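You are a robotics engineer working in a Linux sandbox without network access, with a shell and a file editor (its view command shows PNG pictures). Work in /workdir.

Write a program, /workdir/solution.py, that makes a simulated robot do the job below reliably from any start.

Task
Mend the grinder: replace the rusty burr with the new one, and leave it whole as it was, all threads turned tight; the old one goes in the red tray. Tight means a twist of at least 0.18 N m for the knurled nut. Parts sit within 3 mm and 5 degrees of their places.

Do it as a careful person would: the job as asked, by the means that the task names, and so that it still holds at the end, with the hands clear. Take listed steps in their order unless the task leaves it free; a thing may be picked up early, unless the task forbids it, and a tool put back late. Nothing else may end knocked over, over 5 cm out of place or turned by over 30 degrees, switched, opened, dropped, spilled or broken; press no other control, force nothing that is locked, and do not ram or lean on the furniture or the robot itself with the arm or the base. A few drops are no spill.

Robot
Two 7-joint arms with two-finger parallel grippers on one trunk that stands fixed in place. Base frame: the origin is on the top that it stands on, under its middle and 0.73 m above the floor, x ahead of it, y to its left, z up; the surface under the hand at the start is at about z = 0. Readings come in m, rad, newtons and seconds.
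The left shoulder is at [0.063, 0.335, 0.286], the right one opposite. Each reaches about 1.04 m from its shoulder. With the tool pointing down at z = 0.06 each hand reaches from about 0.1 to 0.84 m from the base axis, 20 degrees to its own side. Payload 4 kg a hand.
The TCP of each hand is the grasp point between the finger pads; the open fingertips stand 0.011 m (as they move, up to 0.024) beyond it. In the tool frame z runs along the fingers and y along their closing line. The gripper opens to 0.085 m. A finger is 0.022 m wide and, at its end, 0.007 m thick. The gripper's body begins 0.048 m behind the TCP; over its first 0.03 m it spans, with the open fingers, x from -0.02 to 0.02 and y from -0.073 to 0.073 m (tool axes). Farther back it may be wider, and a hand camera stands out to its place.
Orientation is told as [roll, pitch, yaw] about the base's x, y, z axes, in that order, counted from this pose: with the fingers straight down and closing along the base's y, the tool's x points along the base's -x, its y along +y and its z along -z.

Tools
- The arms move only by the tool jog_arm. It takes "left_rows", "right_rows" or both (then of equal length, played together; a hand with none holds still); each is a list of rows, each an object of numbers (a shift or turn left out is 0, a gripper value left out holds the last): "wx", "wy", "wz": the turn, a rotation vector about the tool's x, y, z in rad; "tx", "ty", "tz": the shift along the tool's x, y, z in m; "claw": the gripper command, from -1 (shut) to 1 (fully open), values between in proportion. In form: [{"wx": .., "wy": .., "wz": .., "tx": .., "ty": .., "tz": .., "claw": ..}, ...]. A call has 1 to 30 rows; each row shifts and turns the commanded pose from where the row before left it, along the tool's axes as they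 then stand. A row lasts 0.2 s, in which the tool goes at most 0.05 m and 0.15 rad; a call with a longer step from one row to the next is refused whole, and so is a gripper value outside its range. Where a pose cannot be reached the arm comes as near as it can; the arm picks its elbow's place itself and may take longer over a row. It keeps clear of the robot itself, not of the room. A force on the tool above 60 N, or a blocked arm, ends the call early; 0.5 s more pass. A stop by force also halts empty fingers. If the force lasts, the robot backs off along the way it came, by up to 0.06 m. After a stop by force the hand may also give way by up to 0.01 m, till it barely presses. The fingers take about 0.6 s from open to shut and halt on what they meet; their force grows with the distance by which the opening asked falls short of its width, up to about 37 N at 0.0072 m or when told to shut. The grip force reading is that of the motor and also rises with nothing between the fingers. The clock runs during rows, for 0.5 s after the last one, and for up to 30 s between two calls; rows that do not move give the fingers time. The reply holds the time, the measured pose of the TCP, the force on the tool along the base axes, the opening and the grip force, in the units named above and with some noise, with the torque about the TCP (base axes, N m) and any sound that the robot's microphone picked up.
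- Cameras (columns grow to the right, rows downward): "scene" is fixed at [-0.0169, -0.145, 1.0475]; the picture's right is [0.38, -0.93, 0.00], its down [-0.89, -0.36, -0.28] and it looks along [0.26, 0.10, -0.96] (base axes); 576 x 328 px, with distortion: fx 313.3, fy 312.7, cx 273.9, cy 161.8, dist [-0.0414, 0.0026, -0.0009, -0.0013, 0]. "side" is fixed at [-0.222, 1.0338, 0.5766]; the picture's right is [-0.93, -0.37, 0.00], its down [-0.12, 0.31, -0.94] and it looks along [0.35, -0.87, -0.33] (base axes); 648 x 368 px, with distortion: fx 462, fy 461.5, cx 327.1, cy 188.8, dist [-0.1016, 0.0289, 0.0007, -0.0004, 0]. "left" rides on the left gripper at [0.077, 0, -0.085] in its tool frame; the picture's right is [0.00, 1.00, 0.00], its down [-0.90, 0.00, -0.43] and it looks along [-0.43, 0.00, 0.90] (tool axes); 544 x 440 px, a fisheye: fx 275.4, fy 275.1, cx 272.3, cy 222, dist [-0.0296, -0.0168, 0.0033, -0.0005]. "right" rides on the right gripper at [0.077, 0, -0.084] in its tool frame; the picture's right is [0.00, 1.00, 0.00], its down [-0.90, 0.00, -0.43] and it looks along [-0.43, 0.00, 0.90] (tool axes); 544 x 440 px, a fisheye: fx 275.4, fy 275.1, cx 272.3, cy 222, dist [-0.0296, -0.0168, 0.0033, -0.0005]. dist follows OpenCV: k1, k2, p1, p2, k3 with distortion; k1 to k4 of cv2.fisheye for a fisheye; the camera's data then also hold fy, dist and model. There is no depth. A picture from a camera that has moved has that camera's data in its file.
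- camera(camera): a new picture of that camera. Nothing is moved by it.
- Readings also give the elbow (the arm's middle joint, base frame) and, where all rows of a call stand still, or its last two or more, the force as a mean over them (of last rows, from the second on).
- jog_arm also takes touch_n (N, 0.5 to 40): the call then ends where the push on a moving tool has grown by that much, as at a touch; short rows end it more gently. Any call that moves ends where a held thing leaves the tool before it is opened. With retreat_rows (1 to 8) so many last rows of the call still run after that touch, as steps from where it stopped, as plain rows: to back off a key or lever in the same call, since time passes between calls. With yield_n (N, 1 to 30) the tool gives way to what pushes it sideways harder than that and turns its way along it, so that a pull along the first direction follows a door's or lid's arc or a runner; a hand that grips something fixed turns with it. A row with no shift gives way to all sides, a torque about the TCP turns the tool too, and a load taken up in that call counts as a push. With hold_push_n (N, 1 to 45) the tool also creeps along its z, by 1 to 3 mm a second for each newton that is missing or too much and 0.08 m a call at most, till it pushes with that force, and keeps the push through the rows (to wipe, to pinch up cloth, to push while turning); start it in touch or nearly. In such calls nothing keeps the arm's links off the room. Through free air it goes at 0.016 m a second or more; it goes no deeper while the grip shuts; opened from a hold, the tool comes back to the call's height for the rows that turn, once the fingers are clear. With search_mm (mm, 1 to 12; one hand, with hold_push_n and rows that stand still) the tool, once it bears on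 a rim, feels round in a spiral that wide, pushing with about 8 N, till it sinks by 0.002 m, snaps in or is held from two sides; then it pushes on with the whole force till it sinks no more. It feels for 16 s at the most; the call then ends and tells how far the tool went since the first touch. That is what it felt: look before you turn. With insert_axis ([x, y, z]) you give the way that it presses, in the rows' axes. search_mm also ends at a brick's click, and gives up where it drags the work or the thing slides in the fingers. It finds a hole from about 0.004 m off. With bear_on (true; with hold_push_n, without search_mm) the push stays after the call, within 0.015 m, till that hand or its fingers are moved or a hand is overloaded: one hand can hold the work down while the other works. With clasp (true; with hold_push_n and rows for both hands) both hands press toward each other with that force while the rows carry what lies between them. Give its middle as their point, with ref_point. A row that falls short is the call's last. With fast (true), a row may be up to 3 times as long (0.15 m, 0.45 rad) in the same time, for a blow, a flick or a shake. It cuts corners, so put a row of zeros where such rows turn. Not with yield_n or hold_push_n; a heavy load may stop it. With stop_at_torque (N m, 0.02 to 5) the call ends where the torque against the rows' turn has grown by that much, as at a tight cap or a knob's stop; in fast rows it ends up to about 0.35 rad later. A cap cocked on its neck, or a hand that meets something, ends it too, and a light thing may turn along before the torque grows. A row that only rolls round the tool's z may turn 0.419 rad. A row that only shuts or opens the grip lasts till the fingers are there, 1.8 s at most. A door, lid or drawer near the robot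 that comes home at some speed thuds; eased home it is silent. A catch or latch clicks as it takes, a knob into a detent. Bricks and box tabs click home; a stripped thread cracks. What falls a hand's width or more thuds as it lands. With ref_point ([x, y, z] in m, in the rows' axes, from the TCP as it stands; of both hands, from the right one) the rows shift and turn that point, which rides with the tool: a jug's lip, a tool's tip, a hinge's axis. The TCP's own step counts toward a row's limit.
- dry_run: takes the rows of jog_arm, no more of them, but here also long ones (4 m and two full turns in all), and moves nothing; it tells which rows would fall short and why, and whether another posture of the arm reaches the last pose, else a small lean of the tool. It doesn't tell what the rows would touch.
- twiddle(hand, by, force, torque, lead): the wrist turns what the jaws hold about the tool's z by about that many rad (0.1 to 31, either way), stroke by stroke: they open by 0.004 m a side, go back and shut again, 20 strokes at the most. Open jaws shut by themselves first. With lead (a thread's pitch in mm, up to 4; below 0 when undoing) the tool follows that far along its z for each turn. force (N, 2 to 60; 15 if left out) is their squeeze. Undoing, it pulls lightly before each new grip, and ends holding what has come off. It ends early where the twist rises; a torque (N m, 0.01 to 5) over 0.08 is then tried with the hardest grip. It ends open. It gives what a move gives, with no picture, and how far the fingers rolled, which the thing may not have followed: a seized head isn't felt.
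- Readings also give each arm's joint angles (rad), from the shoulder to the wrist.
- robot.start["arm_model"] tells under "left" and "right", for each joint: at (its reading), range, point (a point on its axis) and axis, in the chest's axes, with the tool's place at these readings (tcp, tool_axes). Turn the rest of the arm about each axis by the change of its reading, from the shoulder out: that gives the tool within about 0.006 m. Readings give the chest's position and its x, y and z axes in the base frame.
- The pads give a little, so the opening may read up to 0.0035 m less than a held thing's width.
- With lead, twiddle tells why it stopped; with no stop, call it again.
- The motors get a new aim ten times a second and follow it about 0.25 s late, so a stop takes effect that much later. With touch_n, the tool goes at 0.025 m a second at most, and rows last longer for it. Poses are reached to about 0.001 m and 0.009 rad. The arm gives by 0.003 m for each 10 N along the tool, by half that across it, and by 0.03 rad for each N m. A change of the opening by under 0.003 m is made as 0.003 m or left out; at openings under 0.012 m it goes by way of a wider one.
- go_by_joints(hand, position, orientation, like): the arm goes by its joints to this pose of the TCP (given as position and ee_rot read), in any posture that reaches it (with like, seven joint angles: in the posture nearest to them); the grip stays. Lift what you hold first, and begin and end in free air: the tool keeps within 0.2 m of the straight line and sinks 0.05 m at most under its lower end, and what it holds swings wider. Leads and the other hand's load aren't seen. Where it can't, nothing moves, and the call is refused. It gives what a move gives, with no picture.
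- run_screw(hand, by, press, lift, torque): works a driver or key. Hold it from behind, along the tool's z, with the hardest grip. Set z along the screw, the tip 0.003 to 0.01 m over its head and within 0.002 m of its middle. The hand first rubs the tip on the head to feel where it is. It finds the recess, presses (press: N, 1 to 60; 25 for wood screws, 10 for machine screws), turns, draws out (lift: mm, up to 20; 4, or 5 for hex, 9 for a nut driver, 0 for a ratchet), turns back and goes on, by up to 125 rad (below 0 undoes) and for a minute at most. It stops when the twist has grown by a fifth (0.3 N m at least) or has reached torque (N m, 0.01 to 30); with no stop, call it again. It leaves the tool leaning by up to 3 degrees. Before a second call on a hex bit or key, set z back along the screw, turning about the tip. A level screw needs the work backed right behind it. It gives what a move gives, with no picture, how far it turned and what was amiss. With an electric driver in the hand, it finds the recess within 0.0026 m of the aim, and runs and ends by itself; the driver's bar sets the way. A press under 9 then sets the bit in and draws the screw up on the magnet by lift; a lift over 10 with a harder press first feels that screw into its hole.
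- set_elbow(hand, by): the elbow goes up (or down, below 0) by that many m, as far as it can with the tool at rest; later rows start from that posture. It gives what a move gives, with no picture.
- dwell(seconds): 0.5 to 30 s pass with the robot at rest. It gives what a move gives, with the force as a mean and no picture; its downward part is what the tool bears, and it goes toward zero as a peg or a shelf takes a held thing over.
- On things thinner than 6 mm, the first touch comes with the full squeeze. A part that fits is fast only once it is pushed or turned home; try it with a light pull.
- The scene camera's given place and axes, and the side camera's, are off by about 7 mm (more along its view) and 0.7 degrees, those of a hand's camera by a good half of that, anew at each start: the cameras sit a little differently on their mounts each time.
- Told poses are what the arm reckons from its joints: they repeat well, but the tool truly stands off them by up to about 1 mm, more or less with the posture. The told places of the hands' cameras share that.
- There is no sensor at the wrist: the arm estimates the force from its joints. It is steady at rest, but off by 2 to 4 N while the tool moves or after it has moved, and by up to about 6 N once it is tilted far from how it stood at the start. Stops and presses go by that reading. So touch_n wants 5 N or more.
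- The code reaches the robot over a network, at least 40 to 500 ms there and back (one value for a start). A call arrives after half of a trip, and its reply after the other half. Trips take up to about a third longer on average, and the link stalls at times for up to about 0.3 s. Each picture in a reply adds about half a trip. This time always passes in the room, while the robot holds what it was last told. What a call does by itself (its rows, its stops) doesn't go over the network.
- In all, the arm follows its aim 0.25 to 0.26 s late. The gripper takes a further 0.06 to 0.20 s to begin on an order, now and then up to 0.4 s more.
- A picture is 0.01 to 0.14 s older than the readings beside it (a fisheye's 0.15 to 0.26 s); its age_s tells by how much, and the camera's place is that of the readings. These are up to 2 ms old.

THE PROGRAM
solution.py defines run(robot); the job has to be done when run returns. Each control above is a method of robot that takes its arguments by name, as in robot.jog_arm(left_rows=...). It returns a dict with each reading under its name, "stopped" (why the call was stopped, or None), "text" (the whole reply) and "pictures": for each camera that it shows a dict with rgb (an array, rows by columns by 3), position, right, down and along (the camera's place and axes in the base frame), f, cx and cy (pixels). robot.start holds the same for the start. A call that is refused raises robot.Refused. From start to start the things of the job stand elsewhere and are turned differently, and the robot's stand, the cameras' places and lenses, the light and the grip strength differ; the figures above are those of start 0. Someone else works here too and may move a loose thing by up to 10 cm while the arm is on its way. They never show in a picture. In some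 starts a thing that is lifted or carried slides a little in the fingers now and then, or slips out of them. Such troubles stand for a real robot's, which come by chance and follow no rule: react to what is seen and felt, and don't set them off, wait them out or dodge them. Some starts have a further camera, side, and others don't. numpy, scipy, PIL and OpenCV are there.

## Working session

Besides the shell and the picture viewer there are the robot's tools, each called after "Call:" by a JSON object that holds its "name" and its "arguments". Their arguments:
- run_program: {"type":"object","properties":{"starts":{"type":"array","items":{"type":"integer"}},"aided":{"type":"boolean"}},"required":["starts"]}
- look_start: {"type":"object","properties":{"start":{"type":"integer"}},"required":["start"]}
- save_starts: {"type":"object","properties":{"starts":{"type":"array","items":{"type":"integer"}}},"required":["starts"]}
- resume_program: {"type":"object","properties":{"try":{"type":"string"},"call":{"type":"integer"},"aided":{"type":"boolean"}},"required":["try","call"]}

Start 0 reads:
time_s: 0.0
left_position: [0.3333, 0.1727, 0.4308]
left_ee_rot: [0.0, 0.002, -0.004]
left_contact_force: [0.1, 0.0, 0.3]
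left_ft_torque: [0.01, -0.01, -0.01]
left_finger_gap: 0.0851
left_finger_force: 0.0
left_joint angles: [0.489, 0.009, -0.03, 1.454, 0.0, 1.681, 2.627]
left_elbow: [0.066, 0.333, 0.707]
right_position: [0.3552, -0.124, 0.4416]
right_ee_rot: [-0.002, 0.0, 0.0]
right_contact_force: [0.0, -0.1, 0.0]
right_ft_torque: [0.01, -0.01, 0.0]
right_finger_gap: 0.0851
right_finger_force: 0.0
right_joint angles: [0.552, 0.12, -0.065, 1.3, 0.009, 1.723, 2.527]
right_elbow: [0.105, -0.3081, 0.7041]
chest position: [0.0, 0.0001, 0.286]
chest axes: [[1.0, 0.0, 0.0], [0.0, 1.0, 0.0], [0.0, 0.0, 1.0]]
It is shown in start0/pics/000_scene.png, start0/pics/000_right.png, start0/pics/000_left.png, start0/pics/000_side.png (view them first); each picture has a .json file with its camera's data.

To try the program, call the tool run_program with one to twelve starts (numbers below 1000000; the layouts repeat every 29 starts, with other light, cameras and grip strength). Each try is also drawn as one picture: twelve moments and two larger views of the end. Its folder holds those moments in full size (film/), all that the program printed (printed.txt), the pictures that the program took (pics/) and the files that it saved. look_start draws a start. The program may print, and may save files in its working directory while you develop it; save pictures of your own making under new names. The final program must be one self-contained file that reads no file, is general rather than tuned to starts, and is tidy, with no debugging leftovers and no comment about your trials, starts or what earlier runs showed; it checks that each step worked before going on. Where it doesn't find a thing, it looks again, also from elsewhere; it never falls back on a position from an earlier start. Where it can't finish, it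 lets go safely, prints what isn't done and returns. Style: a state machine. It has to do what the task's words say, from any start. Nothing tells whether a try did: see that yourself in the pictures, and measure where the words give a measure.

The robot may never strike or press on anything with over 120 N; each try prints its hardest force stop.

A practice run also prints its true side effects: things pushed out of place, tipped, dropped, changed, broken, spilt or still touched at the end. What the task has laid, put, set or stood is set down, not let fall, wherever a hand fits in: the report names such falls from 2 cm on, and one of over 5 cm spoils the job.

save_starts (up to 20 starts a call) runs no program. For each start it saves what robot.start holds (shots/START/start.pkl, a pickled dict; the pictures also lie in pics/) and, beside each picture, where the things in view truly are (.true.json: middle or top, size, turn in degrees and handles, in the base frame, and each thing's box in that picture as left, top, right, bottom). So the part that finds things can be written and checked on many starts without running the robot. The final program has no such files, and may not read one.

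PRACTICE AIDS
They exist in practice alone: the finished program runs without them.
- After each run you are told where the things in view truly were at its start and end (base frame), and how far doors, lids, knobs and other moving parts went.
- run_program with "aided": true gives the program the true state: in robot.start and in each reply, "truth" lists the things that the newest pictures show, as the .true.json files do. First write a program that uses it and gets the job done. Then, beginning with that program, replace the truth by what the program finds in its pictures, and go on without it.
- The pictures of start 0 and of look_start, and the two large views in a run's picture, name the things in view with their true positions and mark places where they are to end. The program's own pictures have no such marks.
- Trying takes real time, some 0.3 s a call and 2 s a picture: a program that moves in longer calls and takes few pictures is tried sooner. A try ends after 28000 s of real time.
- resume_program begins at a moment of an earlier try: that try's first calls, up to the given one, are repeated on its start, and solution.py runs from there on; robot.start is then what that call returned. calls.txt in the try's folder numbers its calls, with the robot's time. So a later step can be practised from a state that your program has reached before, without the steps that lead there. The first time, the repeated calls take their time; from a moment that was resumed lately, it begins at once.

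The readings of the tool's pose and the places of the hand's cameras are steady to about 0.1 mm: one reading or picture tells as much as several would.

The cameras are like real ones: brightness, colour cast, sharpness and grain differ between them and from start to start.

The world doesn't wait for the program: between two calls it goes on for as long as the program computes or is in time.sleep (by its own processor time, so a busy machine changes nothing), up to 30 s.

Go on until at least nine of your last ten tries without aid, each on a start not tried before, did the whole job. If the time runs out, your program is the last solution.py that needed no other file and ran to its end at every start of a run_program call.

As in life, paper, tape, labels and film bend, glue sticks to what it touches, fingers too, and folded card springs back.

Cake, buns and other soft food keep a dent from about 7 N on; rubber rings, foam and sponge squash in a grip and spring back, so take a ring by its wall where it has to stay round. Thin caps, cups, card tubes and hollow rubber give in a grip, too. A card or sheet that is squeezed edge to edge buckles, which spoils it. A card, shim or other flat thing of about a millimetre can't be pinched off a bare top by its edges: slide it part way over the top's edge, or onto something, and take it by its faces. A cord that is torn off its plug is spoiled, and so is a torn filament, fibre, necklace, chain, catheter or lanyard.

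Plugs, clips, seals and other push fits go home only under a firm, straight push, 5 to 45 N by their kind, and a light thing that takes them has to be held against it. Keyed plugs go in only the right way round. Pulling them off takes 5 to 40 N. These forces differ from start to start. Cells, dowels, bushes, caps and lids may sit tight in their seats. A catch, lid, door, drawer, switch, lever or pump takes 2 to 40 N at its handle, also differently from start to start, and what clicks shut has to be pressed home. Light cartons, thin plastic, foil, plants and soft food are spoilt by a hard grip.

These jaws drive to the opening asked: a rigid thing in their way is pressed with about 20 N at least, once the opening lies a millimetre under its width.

```bash
cd /workdir; ls -laR . | head -50; cat start0/pics/*.json; nproc; free -g; python3 -c "import cv2, scipy, numpy; print(cv2.__version__, scipy.__version__, numpy.__version__)"; python3 --version; pip list 2>/dev/null
```

```text
.:
total 16
drwxr-xr-x  4 agent agent 4096 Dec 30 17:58 .
drwxr-xr-x 22 root  root  4096 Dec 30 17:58 ..
drwxr-xr-x  2 agent agent 4096 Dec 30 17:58 pics
drwxr-xr-x  3 agent agent 4096 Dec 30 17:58 start0

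./pics:
total 8
drwxr-xr-x 2 agent agent 4096 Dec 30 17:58 .
drwxr-xr-x 4 agent agent 4096 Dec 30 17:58 ..

./start0:
total 12
drwxr-xr-x 3 agent agent 4096 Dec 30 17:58 .
drwxr-xr-x 4 agent agent 4096 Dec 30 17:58 ..
drwxr-xr-x 2 agent agent 4096 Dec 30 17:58 pics

./start0/pics:
total 1404
drwxr-xr-x 2 agent agent   4096 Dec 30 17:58 .
drwxr-xr-x 3 agent agent   4096 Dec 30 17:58 ..
-rw-r--r-- 1 agent agent    273 Jan  1  1970 000_left.json
-rw-r--r-- 1 agent agent 396325 Jan  1  1970 000_left.png
-rw-r--r-- 1 agent agent    272 Jan  1  1970 000_right.json
-rw-r--r-- 1 agent agent 330824 Jan  1  1970 000_right.png
-rw-r--r-- 1 agent agent    278 Jan  1  1970 000_scene.json
-rw-r--r-- 1 agent agent 300932 Jan  1  1970 000_scene.png
-rw-r--r-- 1 agent agent    278 Jan  1  1970 000_side.json
-rw-r--r-- 1 agent agent 379376 Jan  1  1970 000_side.png
{"position": [0.2573, 0.1734, 0.5161], "right": [0.0036, 1.0, 0.0005], "down": [0.9033, -0.0034, 0.4289], "along": [0.4289, -0.001, -0.9034], "f": 275.4, "cx": 272.3, "cy": 222.0, "fy": 275.1, "dist": [-0.0296, -0.0168, 0.0033, -0.0005], "model": "fisheye", "age_s": 0.187}{"position": [0.279, -0.124, 0.5261], "right": [-0.0005, 1.0, -0.0013], "down": [0.9024, 0.001, 0.4309], "along": [0.4309, -0.0009, -0.9024], "f": 275.4, "cx": 272.3, "cy": 222.0, "fy": 275.1, "dist": [-0.0296, -0.0168, 0.0033, -0.0005], "model": "fisheye", "age_s": 0.17}{"position": [-0.0169, -0.145, 1.0475], "right": [0.376, -0.9266, 0.0], "down": [-0.8901, -0.3612, -0.2779], "along": [0.2575, 0.1045, -0.9606], "f": 313.3, "cx": 273.9, "cy": 161.8, "fy": 312.7, "dist": [-0.0414, 0.0026, -0.0009, -0.0013, 0], "model": "radial", "age_s": 0.051}{"position": [-0.222, 1.0338, 0.5766], "right": [-0.9283, -0.3718, 0.0], "down": [-0.1244, 0.3106, -0.9424], "along":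 [0.3504, -0.8748, -0.3346], "f": 462.0, "cx": 327.1, "cy": 188.8, "fy": 461.5, "dist": [-0.1016, 0.0289, 0.0007, -0.0004, 0], "model": "radial", "age_s": 0.085}2
               total        used        free      shared  buff/cache   available
Mem:               3           0           3           0           0           3
Swap:              0           0           0
4.12.0 1.16.1 2.3.5
Python 3.13.15
```

View /workdir/start0/pics/000_scene.png

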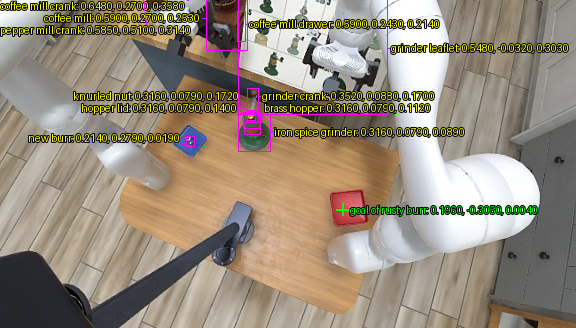

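View /workdir/start0/pics/000_right.png

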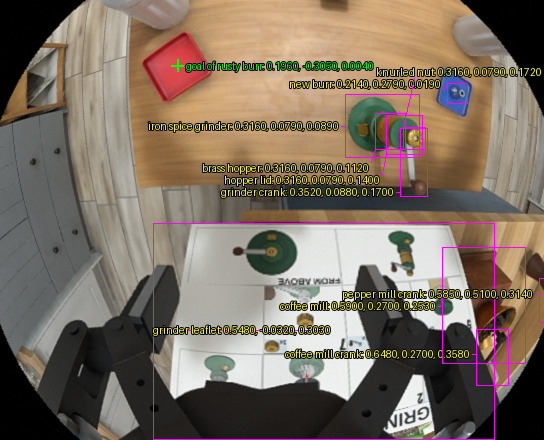

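View /workdir/start0/pics/000_left.png

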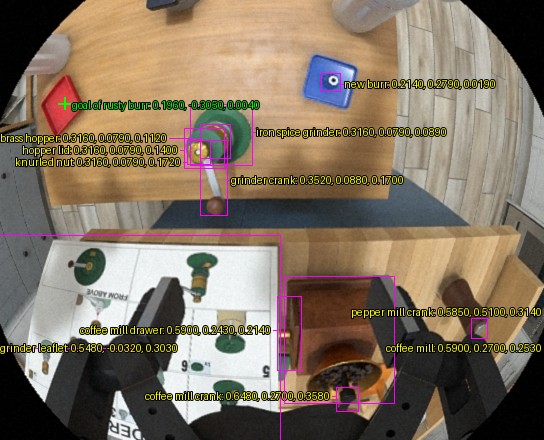

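View /workdir/start0/pics/000_side.png

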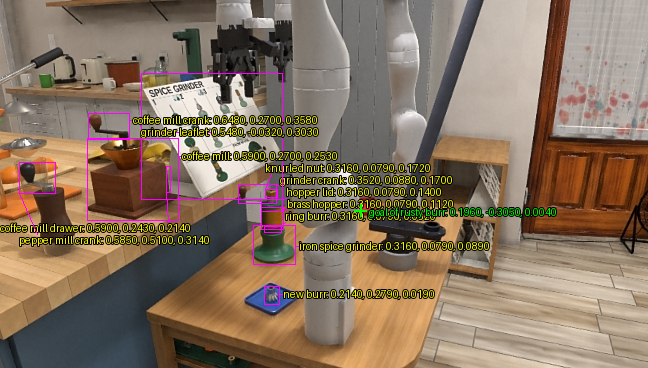

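Call:
{"name": "save_starts", "arguments": {"starts": [0,1,2,3,4,5,6,7,8,9,10,11,12,13,14,15,16,17,18,19]}}

```text
shots/0: start.pkl, pics/000_scene.true.json, pics/000_right.true.json, pics/000_left.true.json, pics/000_side.true.json
shots/1: start.pkl, pics/000_scene.true.json, pics/000_right.true.json, pics/000_left.true.json, pics/000_side.true.json
shots/2: start.pkl, pics/000_scene.true.json, pics/000_right.true.json, pics/000_left.true.json, pics/000_side.true.json
shots/3: start.pkl, pics/000_scene.true.json, pics/000_right.true.json, pics/000_left.true.json, pics/000_side.true.json
shots/4: start.pkl, pics/000_scene.true.json, pics/000_right.true.json, pics/000_left.true.json, pics/000_side.true.json
shots/5: start.pkl, pics/000_scene.true.json, pics/000_right.true.json, pics/000_left.true.json, pics/000_side.true.json
shots/6: start.pkl, pics/000_scene.true.json, pics/000_right.true.json, pics/000_left.true.json, pics/000_side.true.json
shots/7: start.pkl, pics/000_scene.true.json, pics/000_right.true.json, pics/000_left.true.json, pics/000_side.true.json
shots/8: start.pkl, pics/000_scene.true.json, pics/000_right.true.json, pics/000_left.true.json, pics/000_side.true.json
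shots/9: start.pkl, pics/000_scene.true.json, pics/000_right.true.json, pics/000_left.true.json, pics/000_side.true.json
shots/10: start.pkl, pics/000_scene.true.json, pics/000_right.true.json, pics/000_left.true.json, pics/000_side.true.json
shots/11: start.pkl, pics/000_scene.true.json, pics/000_right.true.json, pics/000_left.true.json, pics/000_side.true.json
shots/12: start.pkl, pics/000_scene.true.json, pics/000_right.true.json, pics/000_left.true.json, pics/000_side.true.json
shots/13: start.pkl, pics/000_scene.true.json, pics/000_right.true.json, pics/000_left.true.json, pics/000_side.true.json
shots/14: start.pkl, pics/000_scene.true.json, pics/000_right.true.json, pics/000_left.true.json, pics/000_side.true.json
shots/15: start.pkl, pics/000_scene.true.json, pics/000_right.true.json, pics/000_left.true.json, pics/000_side.true.json
shots/16: start.pkl, pics/000_scene.true.json, pics/000_right.true.json, pics/000_left.true.json, pics/000_side.true.json
shots/17: start.pkl, pics/000_scene.true.json, pics/000_right.true.json, pics/000_left.true.json, pics/000_side.true.json
shots/18: start.pkl, pics/000_scene.true.json, pics/000_right.true.json, pics/000_left.true.json, pics/000_side.true.json
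shots/19: start.pkl, pics/000_scene.true.json, pics/000_right.true.json, pics/000_left.true.json, pics/000_side.true.json
```

```bash
cd /workdir; ls -R shots | head -40; for f in shots/0/pics/*.true.json; do echo $f; cat $f; echo; done
```

```text
shots:
0
1
10
11
12
13
14
15
16
17
18
19
2
3
4
5
6
7
8
9

shots/0:
pics
start.pkl

shots/0/pics:
000_left.json
000_left.png
000_left.true.json
000_right.json
000_right.png
000_right.true.json
000_scene.json
000_scene.png
000_scene.true.json
000_side.json
000_side.png
000_side.true.json

shots/0/pics/000_left.true.json
{"time_s": 0.0, "things": [{"name": "iron spice grinder", "centre": [0.316, 0.079, 0.089], "size": [0.112, 0.112, 0.177], "yaw": 14.0, "tilt": 0, "foot_top_z": [0.0, 0.177], "box": [190, 104, 252, 165]}, {"name": "new burr", "centre": [0.214, 0.279, 0.019], "size": [0.033, 0.031, 0.03], "yaw": -103.0, "tilt": 0, "foot_top_z": [0.004, 0.034], "box": [321, 73, 340, 91]}, {"name": "ring burr", "centre": [0.316, 0.079, 0.082], "size": [0.046, 0.045, 0.024], "yaw": 14.0, "tilt": 0, "foot_top_z": [0.07, 0.094]}, {"name": "brass hopper", "centre": [0.316, 0.079, 0.112], "size": [0.053, 0.053, 0.05], "yaw": 14.0, "tilt": 0, "foot_top_z": [0.087, 0.137], "box": [200, 124, 230, 158]}, {"name": "hopper lid", "centre": [0.316, 0.079, 0.14], "size": [0.053, 0.053, 0.019], "yaw": 14.0, "tilt": 0, "foot_top_z": [0.131, 0.15], "box": [184, 128, 224, 168]}, {"name": "grinder crank", "centre": [0.352, 0.088, 0.17], "size": [0.097, 0.023, 0.04], "yaw": 14.0, "tilt": 0, "foot_top_z": [0.15, 0.19], "box": [200, 140, 227, 215]}, {"name": "knurled nut", "centre": [0.316, 0.079, 0.172], "size": [0.027, 0.026, 0.016], "yaw": 14.0, "tilt": 0, "foot_top_z": [0.164, 0.18], "box": [187, 140, 210, 164]}, {"name": "scrap", "top": [0.196, -0.305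, 0.004], "size": [0.104, 0.104], "yaw": -62.0}, {"name": "grinder leaflet", "centre": [0.548, -0.032, 0.303], "size": [0.42, 0.193, 0.265], "yaw": -91.0, "tilt": 0, "foot_top_z": [0.17, 0.435], "box": [-11, 235, 280, 465]}, {"name": "coffee mill crank", "centre": [0.648, 0.27, 0.358], "handles": [[0.675, 0.27, 0.371]], "moves": "turns", "axis": [0.0, 0.0, -1.0], "pivot": [0.59, 0.27, 0.335], "now": -0.0, "shut_open": [0.0, 360.0], "box": [336, 387, 358, 411]}, {"name": "coffee mill drawer", "centre": [0.59, 0.243, 0.214], "handles": [[0.59, 0.187, 0.22]], "moves": "slides", "axis": [0.0, -1.0, 0.0], "now": -0.0, "shut_open": [0.0, 0.07], "box": [277, 296, 301, 370]}, {"name": "coffee mill", "centre": [0.59, 0.27, 0.253], "size": [0.15, 0.15, 0.165], "yaw": 0.0, "tilt": 0, "foot_top_z": [0.17, 0.335], "box": [284, 276, 394, 403]}, {"name": "pepper mill crank", "centre": [0.585, 0.51, 0.314], "handles": [[0.6, 0.51, 0.326]], "moves": "turns", "axis": [0.0, 0.0, -1.0], "pivot": [0.55, 0.51, 0.29], "now": 0.0, "shut_open": [0.0, 360.0], "box": [471, 318, 487, 338]}]}
shots/0/pics/000_right.true.json
{"time_s": 0.0, "things": [{"name": "iron spice grinder", "centre": [0.316, 0.079, 0.089], "size": [0.112, 0.112, 0.177], "yaw": 14.0, "tilt": 0, "foot_top_z": [0.0, 0.177], "box": [345, 94, 419, 157]}, {"name": "new burr", "centre": [0.214, 0.279, 0.019], "size": [0.033, 0.031, 0.03], "yaw": -103.0, "tilt": 0, "foot_top_z": [0.004, 0.034], "box": [447, 83, 467, 103]}, {"name": "ring burr", "centre": [0.316, 0.079, 0.082], "size": [0.046, 0.045, 0.024], "yaw": 14.0, "tilt": 0, "foot_top_z": [0.07, 0.094]}, {"name": "brass hopper", "centre": [0.316, 0.079, 0.112], "size": [0.053, 0.053, 0.05], "yaw": 14.0, "tilt": 0, "foot_top_z": [0.087, 0.137], "box": [375, 113, 405, 149]}, {"name":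 "hopper lid", "centre": [0.316, 0.079, 0.14], "size": [0.053, 0.053, 0.019], "yaw": 14.0, "tilt": 0, "foot_top_z": [0.131, 0.15], "box": [386, 115, 422, 154]}, {"name": "grinder crank", "centre": [0.352, 0.088, 0.17], "size": [0.097, 0.023, 0.04], "yaw": 14.0, "tilt": 0, "foot_top_z": [0.15, 0.19], "box": [400, 128, 427, 196]}, {"name": "knurled nut", "centre": [0.316, 0.079, 0.172], "size": [0.027, 0.026, 0.016], "yaw": 14.0, "tilt": 0, "foot_top_z": [0.164, 0.18], "box": [403, 127, 425, 149]}, {"name": "scrap", "top": [0.196, -0.305, 0.004], "size": [0.104, 0.104], "yaw": -62.0}, {"name": "grinder leaflet", "centre": [0.548, -0.032, 0.303], "size": [0.42, 0.193, 0.265], "yaw": -91.0, "tilt": 0, "foot_top_z": [0.17, 0.435], "box": [153, 223, 494, 439]}, {"name": "coffee mill crank", "centre": [0.648, 0.27, 0.358], "handles": [[0.675, 0.27, 0.371]], "moves": "turns", "axis": [0.0, 0.0, -1.0], "pivot": [0.59, 0.27, 0.335], "now": -0.0, "shut_open": [0.0, 360.0], "box": [476, 329, 508, 385]}, {"name": "coffee mill drawer", "centre": [0.59, 0.243, 0.214], "handles": [[0.59, 0.187, 0.22]], "moves": "slides", "axis": [0.0, -1.0, 0.0], "now": -0.0, "shut_open": [0.0, 0.07]}, {"name": "coffee mill", "centre": [0.59, 0.27, 0.253], "size": [0.15, 0.15, 0.165], "yaw": 0.0, "tilt": 0, "foot_top_z": [0.17, 0.335], "box": [442, 247, 525, 363]}, {"name": "pepper mill crank", "centre": [0.585, 0.51, 0.314], "handles": [[0.6, 0.51, 0.326]], "moves": "turns", "axis": [0.0, 0.0, -1.0], "pivot": [0.55, 0.51, 0.29], "now": 0.0, "shut_open": [0.0, 360.0], "box": [539, 278, 560, 322]}]}
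shots/0/pics/000_scene.true.json
{"time_s": 0.0, "things": [{"name": "iron spice grinder", "centre": [0.316, 0.079, 0.089], "size": [0.112, 0.112, 0.177], "yaw": 14.0, "tilt": 0, "foot_top_z": [0.0, 0.177], "box": [238, 114, 270, 151]}, {"name": "new burr", "centre": [0.214, 0.279, 0.019], "size": [0.033, 0.031, 0.03], "yaw": -103.0, "tilt": 0, "foot_top_z": [0.004, 0.034], "box": [186, 136, 194, 146]}, {"name": "ring burr", "centre": [0.316, 0.079, 0.082], "size": [0.046, 0.045, 0.024], "yaw": 14.0, "tilt": 0, "foot_top_z": [0.07, 0.094]}, {"name": "brass hopper", "centre": [0.316, 0.079, 0.112], "size": [0.053, 0.053, 0.05], "yaw": 14.0, "tilt": 0, "foot_top_z": [0.087, 0.137], "box": [244, 122, 260, 134]}, {"name": "hopper lid", "centre": [0.316, 0.079, 0.14], "size": [0.053, 0.053, 0.019], "yaw": 14.0, "tilt": 0, "foot_top_z": [0.131, 0.15], "box": [243, 112, 260, 128]}, {"name": "grinder crank", "centre": [0.352, 0.088, 0.17], "size": [0.097, 0.023, 0.04], "yaw": 14.0, "tilt": 0, "foot_top_z": [0.15, 0.19], "box": [247, 88, 258, 122]}, {"name": "knurled nut", "centre": [0.316, 0.079, 0.172], "size": [0.027, 0.026, 0.016], "yaw": 14.0, "tilt": 0, "foot_top_z": [0.164, 0.18], "box": [245, 110, 255, 120]}, {"name": "scrap", "top": [0.196, -0.305, 0.004], "size": [0.104, 0.104], "yaw": -62.0}, {"name": "grinder leaflet", "centre": [0.548, -0.032, 0.303], "size": [0.42, 0.193, 0.265], "yaw": -91.0, "tilt": 0, "foot_top_z": [0.17, 0.435], "box": [238, -18, 387, 114]}, {"name": "coffee mill crank", "centre": [0.648, 0.27, 0.358], "handles": [[0.675, 0.27, 0.371]], "moves": "turns", "axis": [0.0, 0.0, -1.0], "pivot": [0.59, 0.27, 0.335], "now": -0.0, "shut_open": [0.0, 360.0], "box": [217, -18, 225, -12]}, {"name": "coffee mill drawer", "centre": [0.59, 0.243, 0.214], "handles":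 [[0.59, 0.187, 0.22]], "moves": "slides", "axis": [0.0, -1.0, 0.0], "now": -0.0, "shut_open": [0.0, 0.07], "box": [237, 11, 245, 41]}, {"name": "coffee mill", "centre": [0.59, 0.27, 0.253], "size": [0.15, 0.15, 0.165], "yaw": 0.0, "tilt": 0, "foot_top_z": [0.17, 0.335], "box": [206, -18, 247, 50]}, {"name": "pepper mill crank", "centre": [0.585, 0.51, 0.314], "handles": [[0.6, 0.51, 0.326]], "moves": "turns", "axis": [0.0, 0.0, -1.0], "pivot": [0.55, 0.51, 0.29], "now": 0.0, "shut_open": [0.0, 360.0], "box": [142, -17, 150, -13]}]}
shots/0/pics/000_side.true.json
{"time_s": 0.0, "things": [{"name": "iron spice grinder", "centre": [0.316, 0.079, 0.089], "size": [0.112, 0.112, 0.177], "yaw": 14.0, "tilt": 0, "foot_top_z": [0.0, 0.177], "box": [253, 225, 295, 264]}, {"name": "new burr", "centre": [0.214, 0.279, 0.019], "size": [0.033, 0.031, 0.03], "yaw": -103.0, "tilt": 0, "foot_top_z": [0.004, 0.034], "box": [264, 286, 279, 304]}, {"name": "ring burr", "centre": [0.316, 0.079, 0.082], "size": [0.046, 0.045, 0.024], "yaw": 14.0, "tilt": 0, "foot_top_z": [0.07, 0.094], "box": [264, 226, 281, 232]}, {"name": "brass hopper", "centre": [0.316, 0.079, 0.112], "size": [0.053, 0.053, 0.05], "yaw": 14.0, "tilt": 0, "foot_top_z": [0.087, 0.137], "box": [261, 207, 283, 229]}, {"name": "hopper lid", "centre": [0.316, 0.079, 0.14], "size": [0.053, 0.053, 0.019], "yaw": 14.0, "tilt": 0, "foot_top_z": [0.131, 0.15], "box": [261, 199, 282, 211]}, {"name": "grinder crank", "centre": [0.352, 0.088, 0.17], "size": [0.097, 0.023, 0.04], "yaw": 14.0, "tilt": 0, "foot_top_z": [0.15, 0.19], "box": [238, 184, 276, 203]}, {"name": "knurled nut", "centre": [0.316, 0.079, 0.172], "size": [0.027, 0.026, 0.016], "yaw": 14.0, "tilt": 0, "foot_top_z": [0.164, 0.18], "box": [265, 189, 277, 197]}, {"name":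 "scrap", "top": [0.196, -0.305, 0.004], "size": [0.104, 0.104], "yaw": -62.0}, {"name": "grinder leaflet", "centre": [0.548, -0.032, 0.303], "size": [0.42, 0.193, 0.265], "yaw": -91.0, "tilt": 0, "foot_top_z": [0.17, 0.435], "box": [141, 73, 282, 199]}, {"name": "coffee mill crank", "centre": [0.648, 0.27, 0.358], "handles": [[0.675, 0.27, 0.371]], "moves": "turns", "axis": [0.0, 0.0, -1.0], "pivot": [0.59, 0.27, 0.335], "now": -0.0, "shut_open": [0.0, 360.0], "box": [88, 113, 129, 139]}, {"name": "coffee mill drawer", "centre": [0.59, 0.243, 0.214], "handles": [[0.59, 0.187, 0.22]], "moves": "slides", "axis": [0.0, -1.0, 0.0], "now": -0.0, "shut_open": [0.0, 0.07], "box": [166, 166, 170, 192]}, {"name": "coffee mill", "centre": [0.59, 0.27, 0.253], "size": [0.15, 0.15, 0.165], "yaw": 0.0, "tilt": 0, "foot_top_z": [0.17, 0.335], "box": [87, 138, 178, 220]}, {"name": "pepper mill crank", "centre": [0.585, 0.51, 0.314], "handles": [[0.6, 0.51, 0.326]], "moves": "turns", "axis": [0.0, 0.0, -1.0], "pivot": [0.55, 0.51, 0.29], "now": 0.0, "shut_open": [0.0, 360.0], "box": [19, 162, 55, 193]}]}
```

Call:
{"name": "save_starts", "arguments": {"starts": [20,21,22,23,24,25,26,27,28,29,30,31,32,33,34,35,36,37,38,39]}}

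```text
shots/20: start.pkl, pics/000_scene.true.json, pics/000_right.true.json, pics/000_left.true.json, pics/000_side.true.json
shots/21: start.pkl, pics/000_scene.true.json, pics/000_right.true.json, pics/000_left.true.json, pics/000_side.true.json
shots/22: start.pkl, pics/000_scene.true.json, pics/000_right.true.json, pics/000_left.true.json, pics/000_side.true.json
shots/23: start.pkl, pics/000_scene.true.json, pics/000_right.true.json, pics/000_left.true.json, pics/000_side.true.json
shots/24: start.pkl, pics/000_scene.true.json, pics/000_right.true.json, pics/000_left.true.json, pics/000_side.true.json
shots/25: start.pkl, pics/000_scene.true.json, pics/000_right.true.json, pics/000_left.true.json, pics/000_side.true.json
shots/26: start.pkl, pics/000_scene.true.json, pics/000_right.true.json, pics/000_left.true.json, pics/000_side.true.json
shots/27: start.pkl, pics/000_scene.true.json, pics/000_right.true.json, pics/000_left.true.json, pics/000_side.true.json
shots/28: start.pkl, pics/000_scene.true.json, pics/000_right.true.json, pics/000_left.true.json, pics/000_side.true.json
shots/29: start.pkl, pics/000_scene.true.json, pics/000_right.true.json, pics/000_left.true.json, pics/000_side.true.json
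shots/30: start.pkl, pics/000_scene.true.json, pics/000_right.true.json, pics/000_left.true.json, pics/000_side.true.json
shots/31: start.pkl, pics/000_scene.true.json, pics/000_right.true.json, pics/000_left.true.json, pics/000_side.true.json
shots/32: start.pkl, pics/000_scene.true.json, pics/000_right.true.json, pics/000_left.true.json, pics/000_side.true.json
shots/33: start.pkl, pics/000_scene.true.json, pics/000_right.true.json, pics/000_left.true.json, pics/000_side.true.json
shots/34: start.pkl, pics/000_scene.true.json, pics/000_right.true.json, pics/000_left.true.json, pics/000_side.true.json
shots/35: start.pkl, pics/000_scene.true.json, pics/000_right.true.json, pics/000_left.true.json, pics/000_side.true.json
shots/36: start.pkl, pics/000_scene.true.json, pics/000_right.true.json, pics/000_left.true.json, pics/000_side.true.json
shots/37: start.pkl, pics/000_scene.true.json, pics/000_right.true.json, pics/000_left.true.json, pics/000_side.true.json
shots/38: start.pkl, pics/000_scene.true.json, pics/000_right.true.json, pics/000_left.true.json, pics/000_side.true.json
shots/39: start.pkl, pics/000_scene.true.json, pics/000_right.true.json, pics/000_left.true.json, pics/000_side.true.json
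```

```bash
cd /workdir; cat > summ.py <<'E'
import json,pickle,glob,numpy as np
for s in range(40):
    try: d=pickle.load(open(f'shots/{s}/start.pkl','rb'))
    except Exception as e: print(s,e); continue
    if s==0:
        for k,v in d.items():
            if k!='pictures': print(k,v)
        print({k:(v if k!='rgb' else v.shape) for k,v in d['pictures']['left'].items()})
    T={}
    for f in glob.glob(f'shots/{s}/pics/*.true.json'):
        for t in json.load(open(f))['things']: T[t['name']]=t
    print(s,list(d['pictures']),d['left_position'],d['right_position'], d['pictures']['scene']['position'])
    for n,t in T.items():
        if 'mill' in n: continue
        print('    ',n,t.get('centre',t.get('top')),t.get('size'),t.get('yaw'),t.get('foot_top_z'))
E
python3 summ.py | head -150
```

```text
stopped None
text time_s: 0.0
left_position: [0.3333, 0.1727, 0.4308]
left_ee_rot: [0.0, 0.002, -0.004]
left_contact_force: [0.1, 0.0, 0.3]
left_ft_torque: [0.01, -0.01, -0.01]
left_finger_gap: 0.0851
left_finger_force: 0.0
left_joint angles: [0.489, 0.009, -0.03, 1.454, 0.0, 1.681, 2.627]
left_elbow: [0.066, 0.333, 0.707]
right_position: [0.3552, -0.124, 0.4416]
right_ee_rot: [-0.002, 0.0, 0.0]
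right_contact_force: [0.0, -0.1, 0.0]
right_ft_torque: [0.01, -0.01, 0.0]
right_finger_gap: 0.0851
right_finger_force: 0.0
right_joint angles: [0.552, 0.12, -0.065, 1.3, 0.009, 1.723, 2.527]
right_elbow: [0.105, -0.3081, 0.7041]
chest position: [0.0, 0.0001, 0.286]
chest axes: [[1.0, 0.0, 0.0], [0.0, 1.0, 0.0], [0.0, 0.0, 1.0]]
time_s 0.0
left_position [0.3333, 0.1727, 0.4308]
left_ee_rot [0.0, 0.002, -0.004]
left_contact_force [0.1, 0.0, 0.3]
left_ft_torque [0.01, -0.01, -0.01]
left_finger_gap 0.0851
left_finger_force 0.0
left_joint angles [0.489, 0.009, -0.03, 1.454, 0.0, 1.681, 2.627]
left_elbow [0.066, 0.333, 0.707]
right_position [0.3552, -0.124, 0.4416]
right_ee_rot [-0.002, 0.0, 0.0]
right_contact_force [0.0, -0.1, 0.0]
right_ft_torque [0.01, -0.01, 0.0]
right_finger_gap 0.0851
right_finger_force 0.0
right_joint angles [0.552, 0.12, -0.065, 1.3, 0.009, 1.723, 2.527]
right_elbow [0.105, -0.3081, 0.7041]
chest position [0.0, 0.0001, 0.286]
chest axes [[1.0, 0.0, 0.0], [0.0, 1.0, 0.0], [0.0, 0.0, 1.0]]
arm_model {'left': {'at': [0.48869, 0.00908, -0.02897, 1.45438, -0.0007, 1.68023, 2.62724], 'range': [[-3.05433, 3.05433], [-2.19911, 2.19911], [-3.05433, 3.05433], [0.03491, 2.53073], [-3.05433, 3.05433], [-2.04204, 2.04204], [-3.05433, 3.05433]], 'point': [[0.06, 0.33, -0.1283], [0.0625, 0.3347, 0.0], [0.0672, 0.3395, 0.2104], [0.0657, 0.333, 0.4208], [0.2426, 0.2249, 0.4431], [0.3341, 0.1727, 0.4545], [0.3336, 0.1725, 0.287]], 'axis': [[0.0, 0.0, -1.0], [0.4695, 0.8829, 0.0], [0.008, -0.0043, 1.0], [0.495, 0.8689, -0.0003], [0.8639, -0.4921, 0.1072], [0.495, 0.8689, -0.0009], [-0.0022, 0.0002, -1.0]], 'slides': [False, False, False, False, False, False, False], 'tcp': [0.3333, 0.1726, 0.145], 'tool_axes': [[-1.0, 0.0036, 0.0022], [0.0036, 1.0, 0.0002], [-0.0022, 0.0002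, -1.0]]}, 'right': {'at': [0.55152, 0.12008, -0.0651, 1.29957, 0.0089, 1.72316, 2.52706], 'range': [[-3.05433, 3.05433], [-2.19911, 2.19911], [-3.05433, 3.05433], [0.03491, 2.53073], [-3.05433, 3.05433], [-2.04204, 2.04204], [-3.05433, 3.05433]], 'point': [[0.06, -0.33, -0.1283], [0.0628, -0.3346, 0.0], [0.0876, -0.3268, 0.2089], [0.1054, -0.3084, 0.4178], [0.27, -0.1843, 0.4493], [0.3554, -0.1237, 0.4653], [0.3553, -0.1238, 0.2978]], 'axis': [[0.0, 0.0, 1.0], [-0.524, 0.8517, 0.0], [-0.1021, -0.0628, -0.9928], [-0.5779, 0.816, 0.0078], [-0.8074, -0.5704, -0.1508], [-0.5769, 0.8168, -0.0011], [0.0001, 0.0014, 1.0]], 'slides': [False, False, False, False, False, False, False], 'tcp': [0.3553, -0.124, 0.1558], 'tool_axes': [[-1.0, -0.0003, 0.0001], [-0.0003, 1.0, -0.0014], [-0.0001, -0.0014, -1.0]]}}
{'position': array([0.2573, 0.1734, 0.5161]), 'right': array([3.6e-03, 1.0e+00, 5.0e-04]), 'down': array([ 0.9033, -0.0034,  0.4289]), 'along': array([ 0.4289, -0.001 , -0.9034]), 'f': 275.4, 'cx': 272.3, 'cy': 222.0, 'fy': 275.1, 'dist': array([-0.0296, -0.0168,  0.0033, -0.0005]), 'model': 'fisheye', 'age_s': 0.187, 'rgb': (440, 544, 3)}
0 ['scene', 'right', 'left', 'side'] [0.3333, 0.1727, 0.4308] [0.3552, -0.124, 0.4416] [-0.0169 -0.145   1.0475]
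     iron spice grinder [0.316, 0.079, 0.089] [0.112, 0.112, 0.177] 14.0 [0.0, 0.177]
     new burr [0.214, 0.279, 0.019] [0.033, 0.031, 0.03] -103.0 [0.004, 0.034]
     ring burr [0.316, 0.079, 0.082] [0.046, 0.045, 0.024] 14.0 [0.07, 0.094]
     brass hopper [0.316, 0.079, 0.112] [0.053, 0.053, 0.05] 14.0 [0.087, 0.137]
     hopper lid [0.316, 0.079, 0.14] [0.053, 0.053, 0.019] 14.0 [0.131, 0.15]
     grinder crank [0.352, 0.088, 0.17] [0.097, 0.023, 0.04] 14.0 [0.15, 0.19]
     knurled nut [0.316, 0.079, 0.172] [0.027, 0.026, 0.016] 14.0 [0.164, 0.18]
     scrap [0.196, -0.305, 0.004] [0.104, 0.104] -62.0 None
     grinder leaflet [0.548, -0.032, 0.303] [0.42, 0.193, 0.265] -91.0 [0.17, 0.435]
1 ['scene', 'right', 'left', 'side'] [0.3376, 0.1655, 0.3638] [0.4379, -0.1409, 0.3545] [ 0.1403 -0.1915  1.0342]
     iron spice grinder [0.321, 0.101, 0.089] [0.112, 0.112, 0.177] 73.0 [0.0, 0.177]
     new burr [0.247, 0.255, 0.019] [0.033, 0.031, 0.03] -85.0 [0.004, 0.034]
     ring burr [0.321, 0.101, 0.082] [0.046, 0.045, 0.024] 73.0 [0.07, 0.094]
     brass hopper [0.321, 0.101, 0.112] [0.053, 0.053, 0.05] 73.0 [0.087, 0.137]
     hopper lid [0.321, 0.101, 0.14] [0.053, 0.053, 0.019] 73.0 [0.131, 0.15]
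     grinder crank [0.332, 0.137, 0.17] [0.097, 0.023, 0.04] 73.0 [0.15, 0.19]
     knurled nut [0.321, 0.101, 0.172] [0.027, 0.026, 0.016] 73.0 [0.164, 0.18]
     scrap [0.227, -0.277, 0.004] [0.104, 0.104] -107.0 None
     grinder leaflet [0.602, -0.03, 0.303] [0.42, 0.193, 0.265] -90.0 [0.17, 0.435]
     blue spares dish [0.247, 0.255, 0.006] [0.09, 0.09, 0.012] -85.0 [0.0, 0.012]
     red tray [0.227, -0.277, 0.011] [0.11, 0.11, 0.022] -107.0 [0.0, 0.022]
2 ['scene', 'right', 'left', 'side'] [0.3608, 0.1072, 0.411] [0.3713, -0.2725, 0.3637] [-0.2073 -0.1989  1.3132]
     iron spice grinder [0.215, -0.005, 0.089] [0.112, 0.112, 0.177] 90.0 [0.0, 0.177]
     new burr [0.204, 0.248, 0.019] [0.033, 0.031, 0.03] -75.0 [0.004, 0.034]
     ring burr [0.215, -0.005, 0.082] [0.046, 0.045, 0.024] 90.0 [0.07, 0.094]
     brass hopper [0.215, -0.005, 0.112] [0.053, 0.053, 0.05] 90.0 [0.087, 0.137]
     hopper lid [0.215, -0.005, 0.14] [0.053, 0.053, 0.019] 90.0 [0.131, 0.15]
     grinder crank [0.215, 0.033, 0.17] [0.097, 0.023, 0.04] 90.0 [0.15, 0.19]
     knurled nut [0.215, -0.005, 0.172] [0.027, 0.026, 0.016] 90.0 [0.164, 0.18]
     scrap [0.206, -0.269, 0.004] [0.104, 0.104] -104.0 None
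     grinder leaflet [0.557, -0.025, 0.303] [0.42, 0.193, 0.265] -90.0 [0.17, 0.435]
     red tray [0.206, -0.269, 0.011] [0.11, 0.11, 0.022] -104.0 [0.0, 0.022]
     sponge [0.72, 0.17, 0.186] [0.095, 0.065, 0.032] 170.0 [0.17, 0.202]
3 ['scene', 'right', 'left', 'side'] [0.3731, 0.0477, 0.4442] [0.3618, -0.2846, 0.369] [-0.1631 -0.039   1.3502]
     iron spice grinder [0.318, -0.028, 0.089] [0.112, 0.112, 0.177] 107.0 [0.0, 0.177]
     new burr [0.224, 0.248, 0.019] [0.033, 0.031, 0.03] -105.0 [0.004, 0.034]
     ring burr [0.318, -0.028, 0.082] [0.046, 0.045, 0.024] 107.0 [0.07, 0.094]
     brass hopper [0.318, -0.028, 0.112] [0.053, 0.053, 0.05] 107.0 [0.087, 0.137]
     hopper lid [0.318, -0.028, 0.14] [0.053, 0.053, 0.019] 107.0 [0.131, 0.15]
     grinder crank [0.306, 0.008, 0.17] [0.097, 0.023, 0.04] 107.0 [0.15, 0.19]
     knurled nut [0.318, -0.028, 0.172] [0.027, 0.026, 0.016] 107.0 [0.164, 0.18]
     scrap [0.209, -0.283, 0.004] [0.104, 0.104] -108.0 None
     grinder leaflet [0.549, -0.026, 0.303] [0.42, 0.193, 0.265] -90.0 [0.17, 0.435]
     red tray [0.209, -0.283, 0.011] [0.11, 0.11, 0.022] -108.0 [0.0, 0.022]
4 ['scene', 'right', 'left', 'side'] [0.3644, 0.0941, 0.3354] [0.3701, -0.2739, 0.3931] [-0.0672 -0.1981  0.9969]
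     iron spice grinder [0.214, 0.003, 0.089] [0.112, 0.112, 0.177] 88.0 [0.0, 0.177]
     new burr [0.224, 0.229, 0.019] [0.033, 0.031, 0.03] -114.0 [0.004, 0.034]
     ring burr [0.214, 0.003, 0.082] [0.046, 0.045, 0.024] 88.0 [0.07, 0.094]
     brass hopper [0.214, 0.003, 0.112] [0.053, 0.053, 0.05] 88.0 [0.087, 0.137]
     hopper lid [0.214, 0.003, 0.14] [0.053, 0.053, 0.019] 88.0 [0.131, 0.15]
     grinder crank [0.216, 0.041, 0.17] [0.097, 0.023, 0.04] 88.0 [0.15, 0.19]
     knurled nut [0.214, 0.003, 0.172] [0.027, 0.026, 0.016] 88.0 [0.164, 0.18]
     scrap [0.213, -0.294, 0.004] [0.104, 0.104] -72.0 None
     grinder leaflet [0.549, -0.03, 0.303] [0.42, 0.193, 0.265] -90.0 [0.17, 0.435]
     blue spares dish [0.224, 0.229, 0.006] [0.09, 0.09, 0.012] -114.0 [0.0, 0.012]
     sponge [0.72, 0.17, 0.186] [0.095, 0.065, 0.032] 170.0 [0.17, 0.202]
     red tray [0.213, -0.294, 0.011] [0.11, 0.11, 0.022] -72.0 [0.0, 0.022]
5 ['scene', 'right', 'left', 'side'] [0.3298, 0.1818, 0.3898] [0.3674, -0.0806, 0.3819] [0.7623 0.229  0.8017]
     iron spice grinder [0.303, 0.082, 0.089] [0.112, 0.112, 0.177] 114.0 [0.0, 0.177]
     new burr [0.19, 0.285, 0.019] [0.033, 0.031, 0.03] -89.0 [0.004, 0.034]
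     ring burr [0.303, 0.082, 0.082] [0.046, 0.045, 0.024] 114.0 [0.07, 0.094]
     brass hopper [0.303, 0.082, 0.112] [0.053, 0.053, 0.05] 114.0 [0.087, 0.137]
     hopper lid [0.303, 0.082, 0.14] [0.053, 0.053, 0.019] 114.0 [0.131, 0.15]
     grinder crank [0.287, 0.116, 0.17] [0.097, 0.023, 0.04] 114.0 [0.15, 0.19]
     knurled nut [0.303, 0.082, 0.172] [0.027, 0.026, 0.016] 114.0 [0.164, 0.18]
     scrap [0.203, -0.273, 0.004] [0.104, 0.104] -111.0 None
     grinder leaflet [0.547, -0.028, 0.303] [0.42, 0.193, 0.265] -91.0 [0.17, 0.435]
     blue spares dish [0.19, 0.285, 0.006] [0.09, 0.09, 0.012] -89.0 [0.0, 0.012]
     sponge [0.72, 0.17, 0.186] [0.095, 0.065, 0.032] 170.0 [0.17, 0.202]
6 ['scene', 'right', 'left', 'side'] [0.3661, 0.085, 0.4373] [0.3829, -0.2546, 0.3547] [-0.6186 -0.8717  1.2473]
     iron spice grinder [0.279, 0.005, 0.089] [0.112, 0.112, 0.177] 92.0 [0.0, 0.177]
     new burr [0.255, 0.25, 0.019] [0.033, 0.031, 0.03] -78.0 [0.004, 0.034]
     ring burr [0.279, 0.005, 0.082] [0.046, 0.045, 0.024] 92.0 [0.07, 0.094]
     brass hopper [0.279, 0.005, 0.112] [0.053, 0.053, 0.05] 92.0 [0.087, 0.137]
     hopper lid [0.279, 0.005, 0.14] [0.053, 0.053, 0.019] 92.0 [0.131, 0.15]
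     grinder crank [0.278, 0.043, 0.17] [0.097, 0.023, 0.04] 92.0 [0.15, 0.19]
     knurled nut [0.279, 0.005, 0.172] [0.027, 0.026, 0.016] 92.0 [0.164, 0.18]
     scrap [0.248, -0.276, 0.004] [0.104, 0.104] -113.0 None
     grinder leaflet [0.603, -0.03, 0.303] [0.42, 0.193, 0.265] -89.0 [0.17, 0.435]
     red tray [0.248, -0.276, 0.011] [0.11, 0.11, 0.022] -113.0 [0.0, 0.022]
7 ['scene', 'right', 'left', 'side'] [0.4197, 0.1888, 0.3439] [0.326, -0.1877, 0.4264] [ 0.0807 -0.6887  0.7195]
     iron spice grinder [0.252, 0.036, 0.089] [0.112, 0.112, 0.177] 93.0 [0.0, 0.177]
     new burr [0.183, 0.282, 0.019] [0.033, 0.031, 0.03] -82.0 [0.004, 0.034]
     ring burr [0.252, 0.036, 0.082] [0.046, 0.045, 0.024] 93.0 [0.07, 0.094]
     brass hopper [0.252, 0.036, 0.112] [0.053, 0.053, 0.05] 93.0 [0.087, 0.137]
     hopper lid [0.252, 0.036, 0.14] [0.053, 0.053, 0.019] 93.0 [0.131, 0.15]
     grinder crank [0.25, 0.074, 0.17] [0.097, 0.023, 0.04] 93.0 [0.15, 0.19]
     knurled nut [0.252, 0.036, 0.172] [0.027, 0.026, 0.016] 93.0 [0.164, 0.18]
     scrap [0.206, -0.289, 0.004] [0.104, 0.104] -92.0 None
     grinder leaflet [0.557, -0.025, 0.303] [0.42, 0.193, 0.265] -90.0 [0.17, 0.435]
     sponge [0.72, 0.17, 0.186] [0.095, 0.065, 0.032] 170.0 [0.17, 0.202]
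     blue spares dish [0.183, 0.282, 0.006] [0.09, 0.09, 0.012] -82.0 [0.0, 0.012]
8 ['scene', 'right', 'left', 'side'] [0.421, 0.1849, 0.3766] [0.4671, -0.2787, 0.3416] [ 0.0397 -0.1854  1.0226]
     iron spice grinder [0.322, 0.016, 0.089] [0.112, 0.112, 0.177] 118.0 [0.0, 0.177]
     new burr [0.214, 0.275, 0.019] [0.033, 0.031, 0.03] -97.0 [0.004, 0.034]
     ring burr [0.322, 0.016, 0.082] [0.046, 0.045, 0.024] 118.0 [0.07, 0.094]
     brass hopper [0.322, 0.016, 0.112] [0.053, 0.053, 0.05] 118.0 [0.087, 0.137]
     hopper lid [0.322, 0.016, 0.14] [0.053, 0.053, 0.019] 118.0 [0.131, 0.15]
     grinder crank [0.304, 0.05, 0.17] [0.097, 0.023, 0.04] 118.0 [0.15, 0.19]
     knurled nut [0.322, 0.016, 0.172] [0.027, 0.026, 0.016] 118.0 [0.164, 0.18]
     scrap [0.201, -0.258, 0.004] [0.104, 0.104] -98.0 None
     grinder leaflet [0.557, -0.025, 0.303] [0.42, 0.193, 0.265] -90.0 [0.17, 0.435]
     sponge [0.72, 0.17, 0.186] [0.095, 0.065, 0.032] 170.0 [0.17, 0.202]
     red tray [0.201, -0.258, 0.011] [0.11, 0.11, 0.022] -98.0 [0.0, 0.022]
9 ['scene', 'right', 'left', 'side'] [0.3568, 0.12, 0.3821] [0.3539, -0.1265, 0.3714] [0.6624 0.3709 0.772 ]
     iron spice grinder [0.252, 0.045, 0.089] [0.112, 0.112, 0.177] 93.0 [0.0, 0.177]
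     new burr [0.222, 0.245, 0.019] [0.033, 0.031, 0.03] -86.0 [0.004, 0.034]
     ring burr [0.252, 0.045, 0.082] [0.046, 0.045, 0.024] 93.0 [0.07, 0.094]Traceback (most recent call last):
  File "/workdir/summ.py", line 15, in <module>
    print('    ',n,t.get('centre',t.get('top')),t.get('size'),t.get('yaw'),t.get('foot_top_z'))
    ~~~~~^^^^^^^^^^^^^^^^^^^^^^^^^^^^^^^^^^^^^^^^^^^^^^^^^^^^^^^^^^^^^^^^^^^^^^^^^^^^^^^^^^^^^^
BrokenPipeError: [Errno 32] Broken pipe
```

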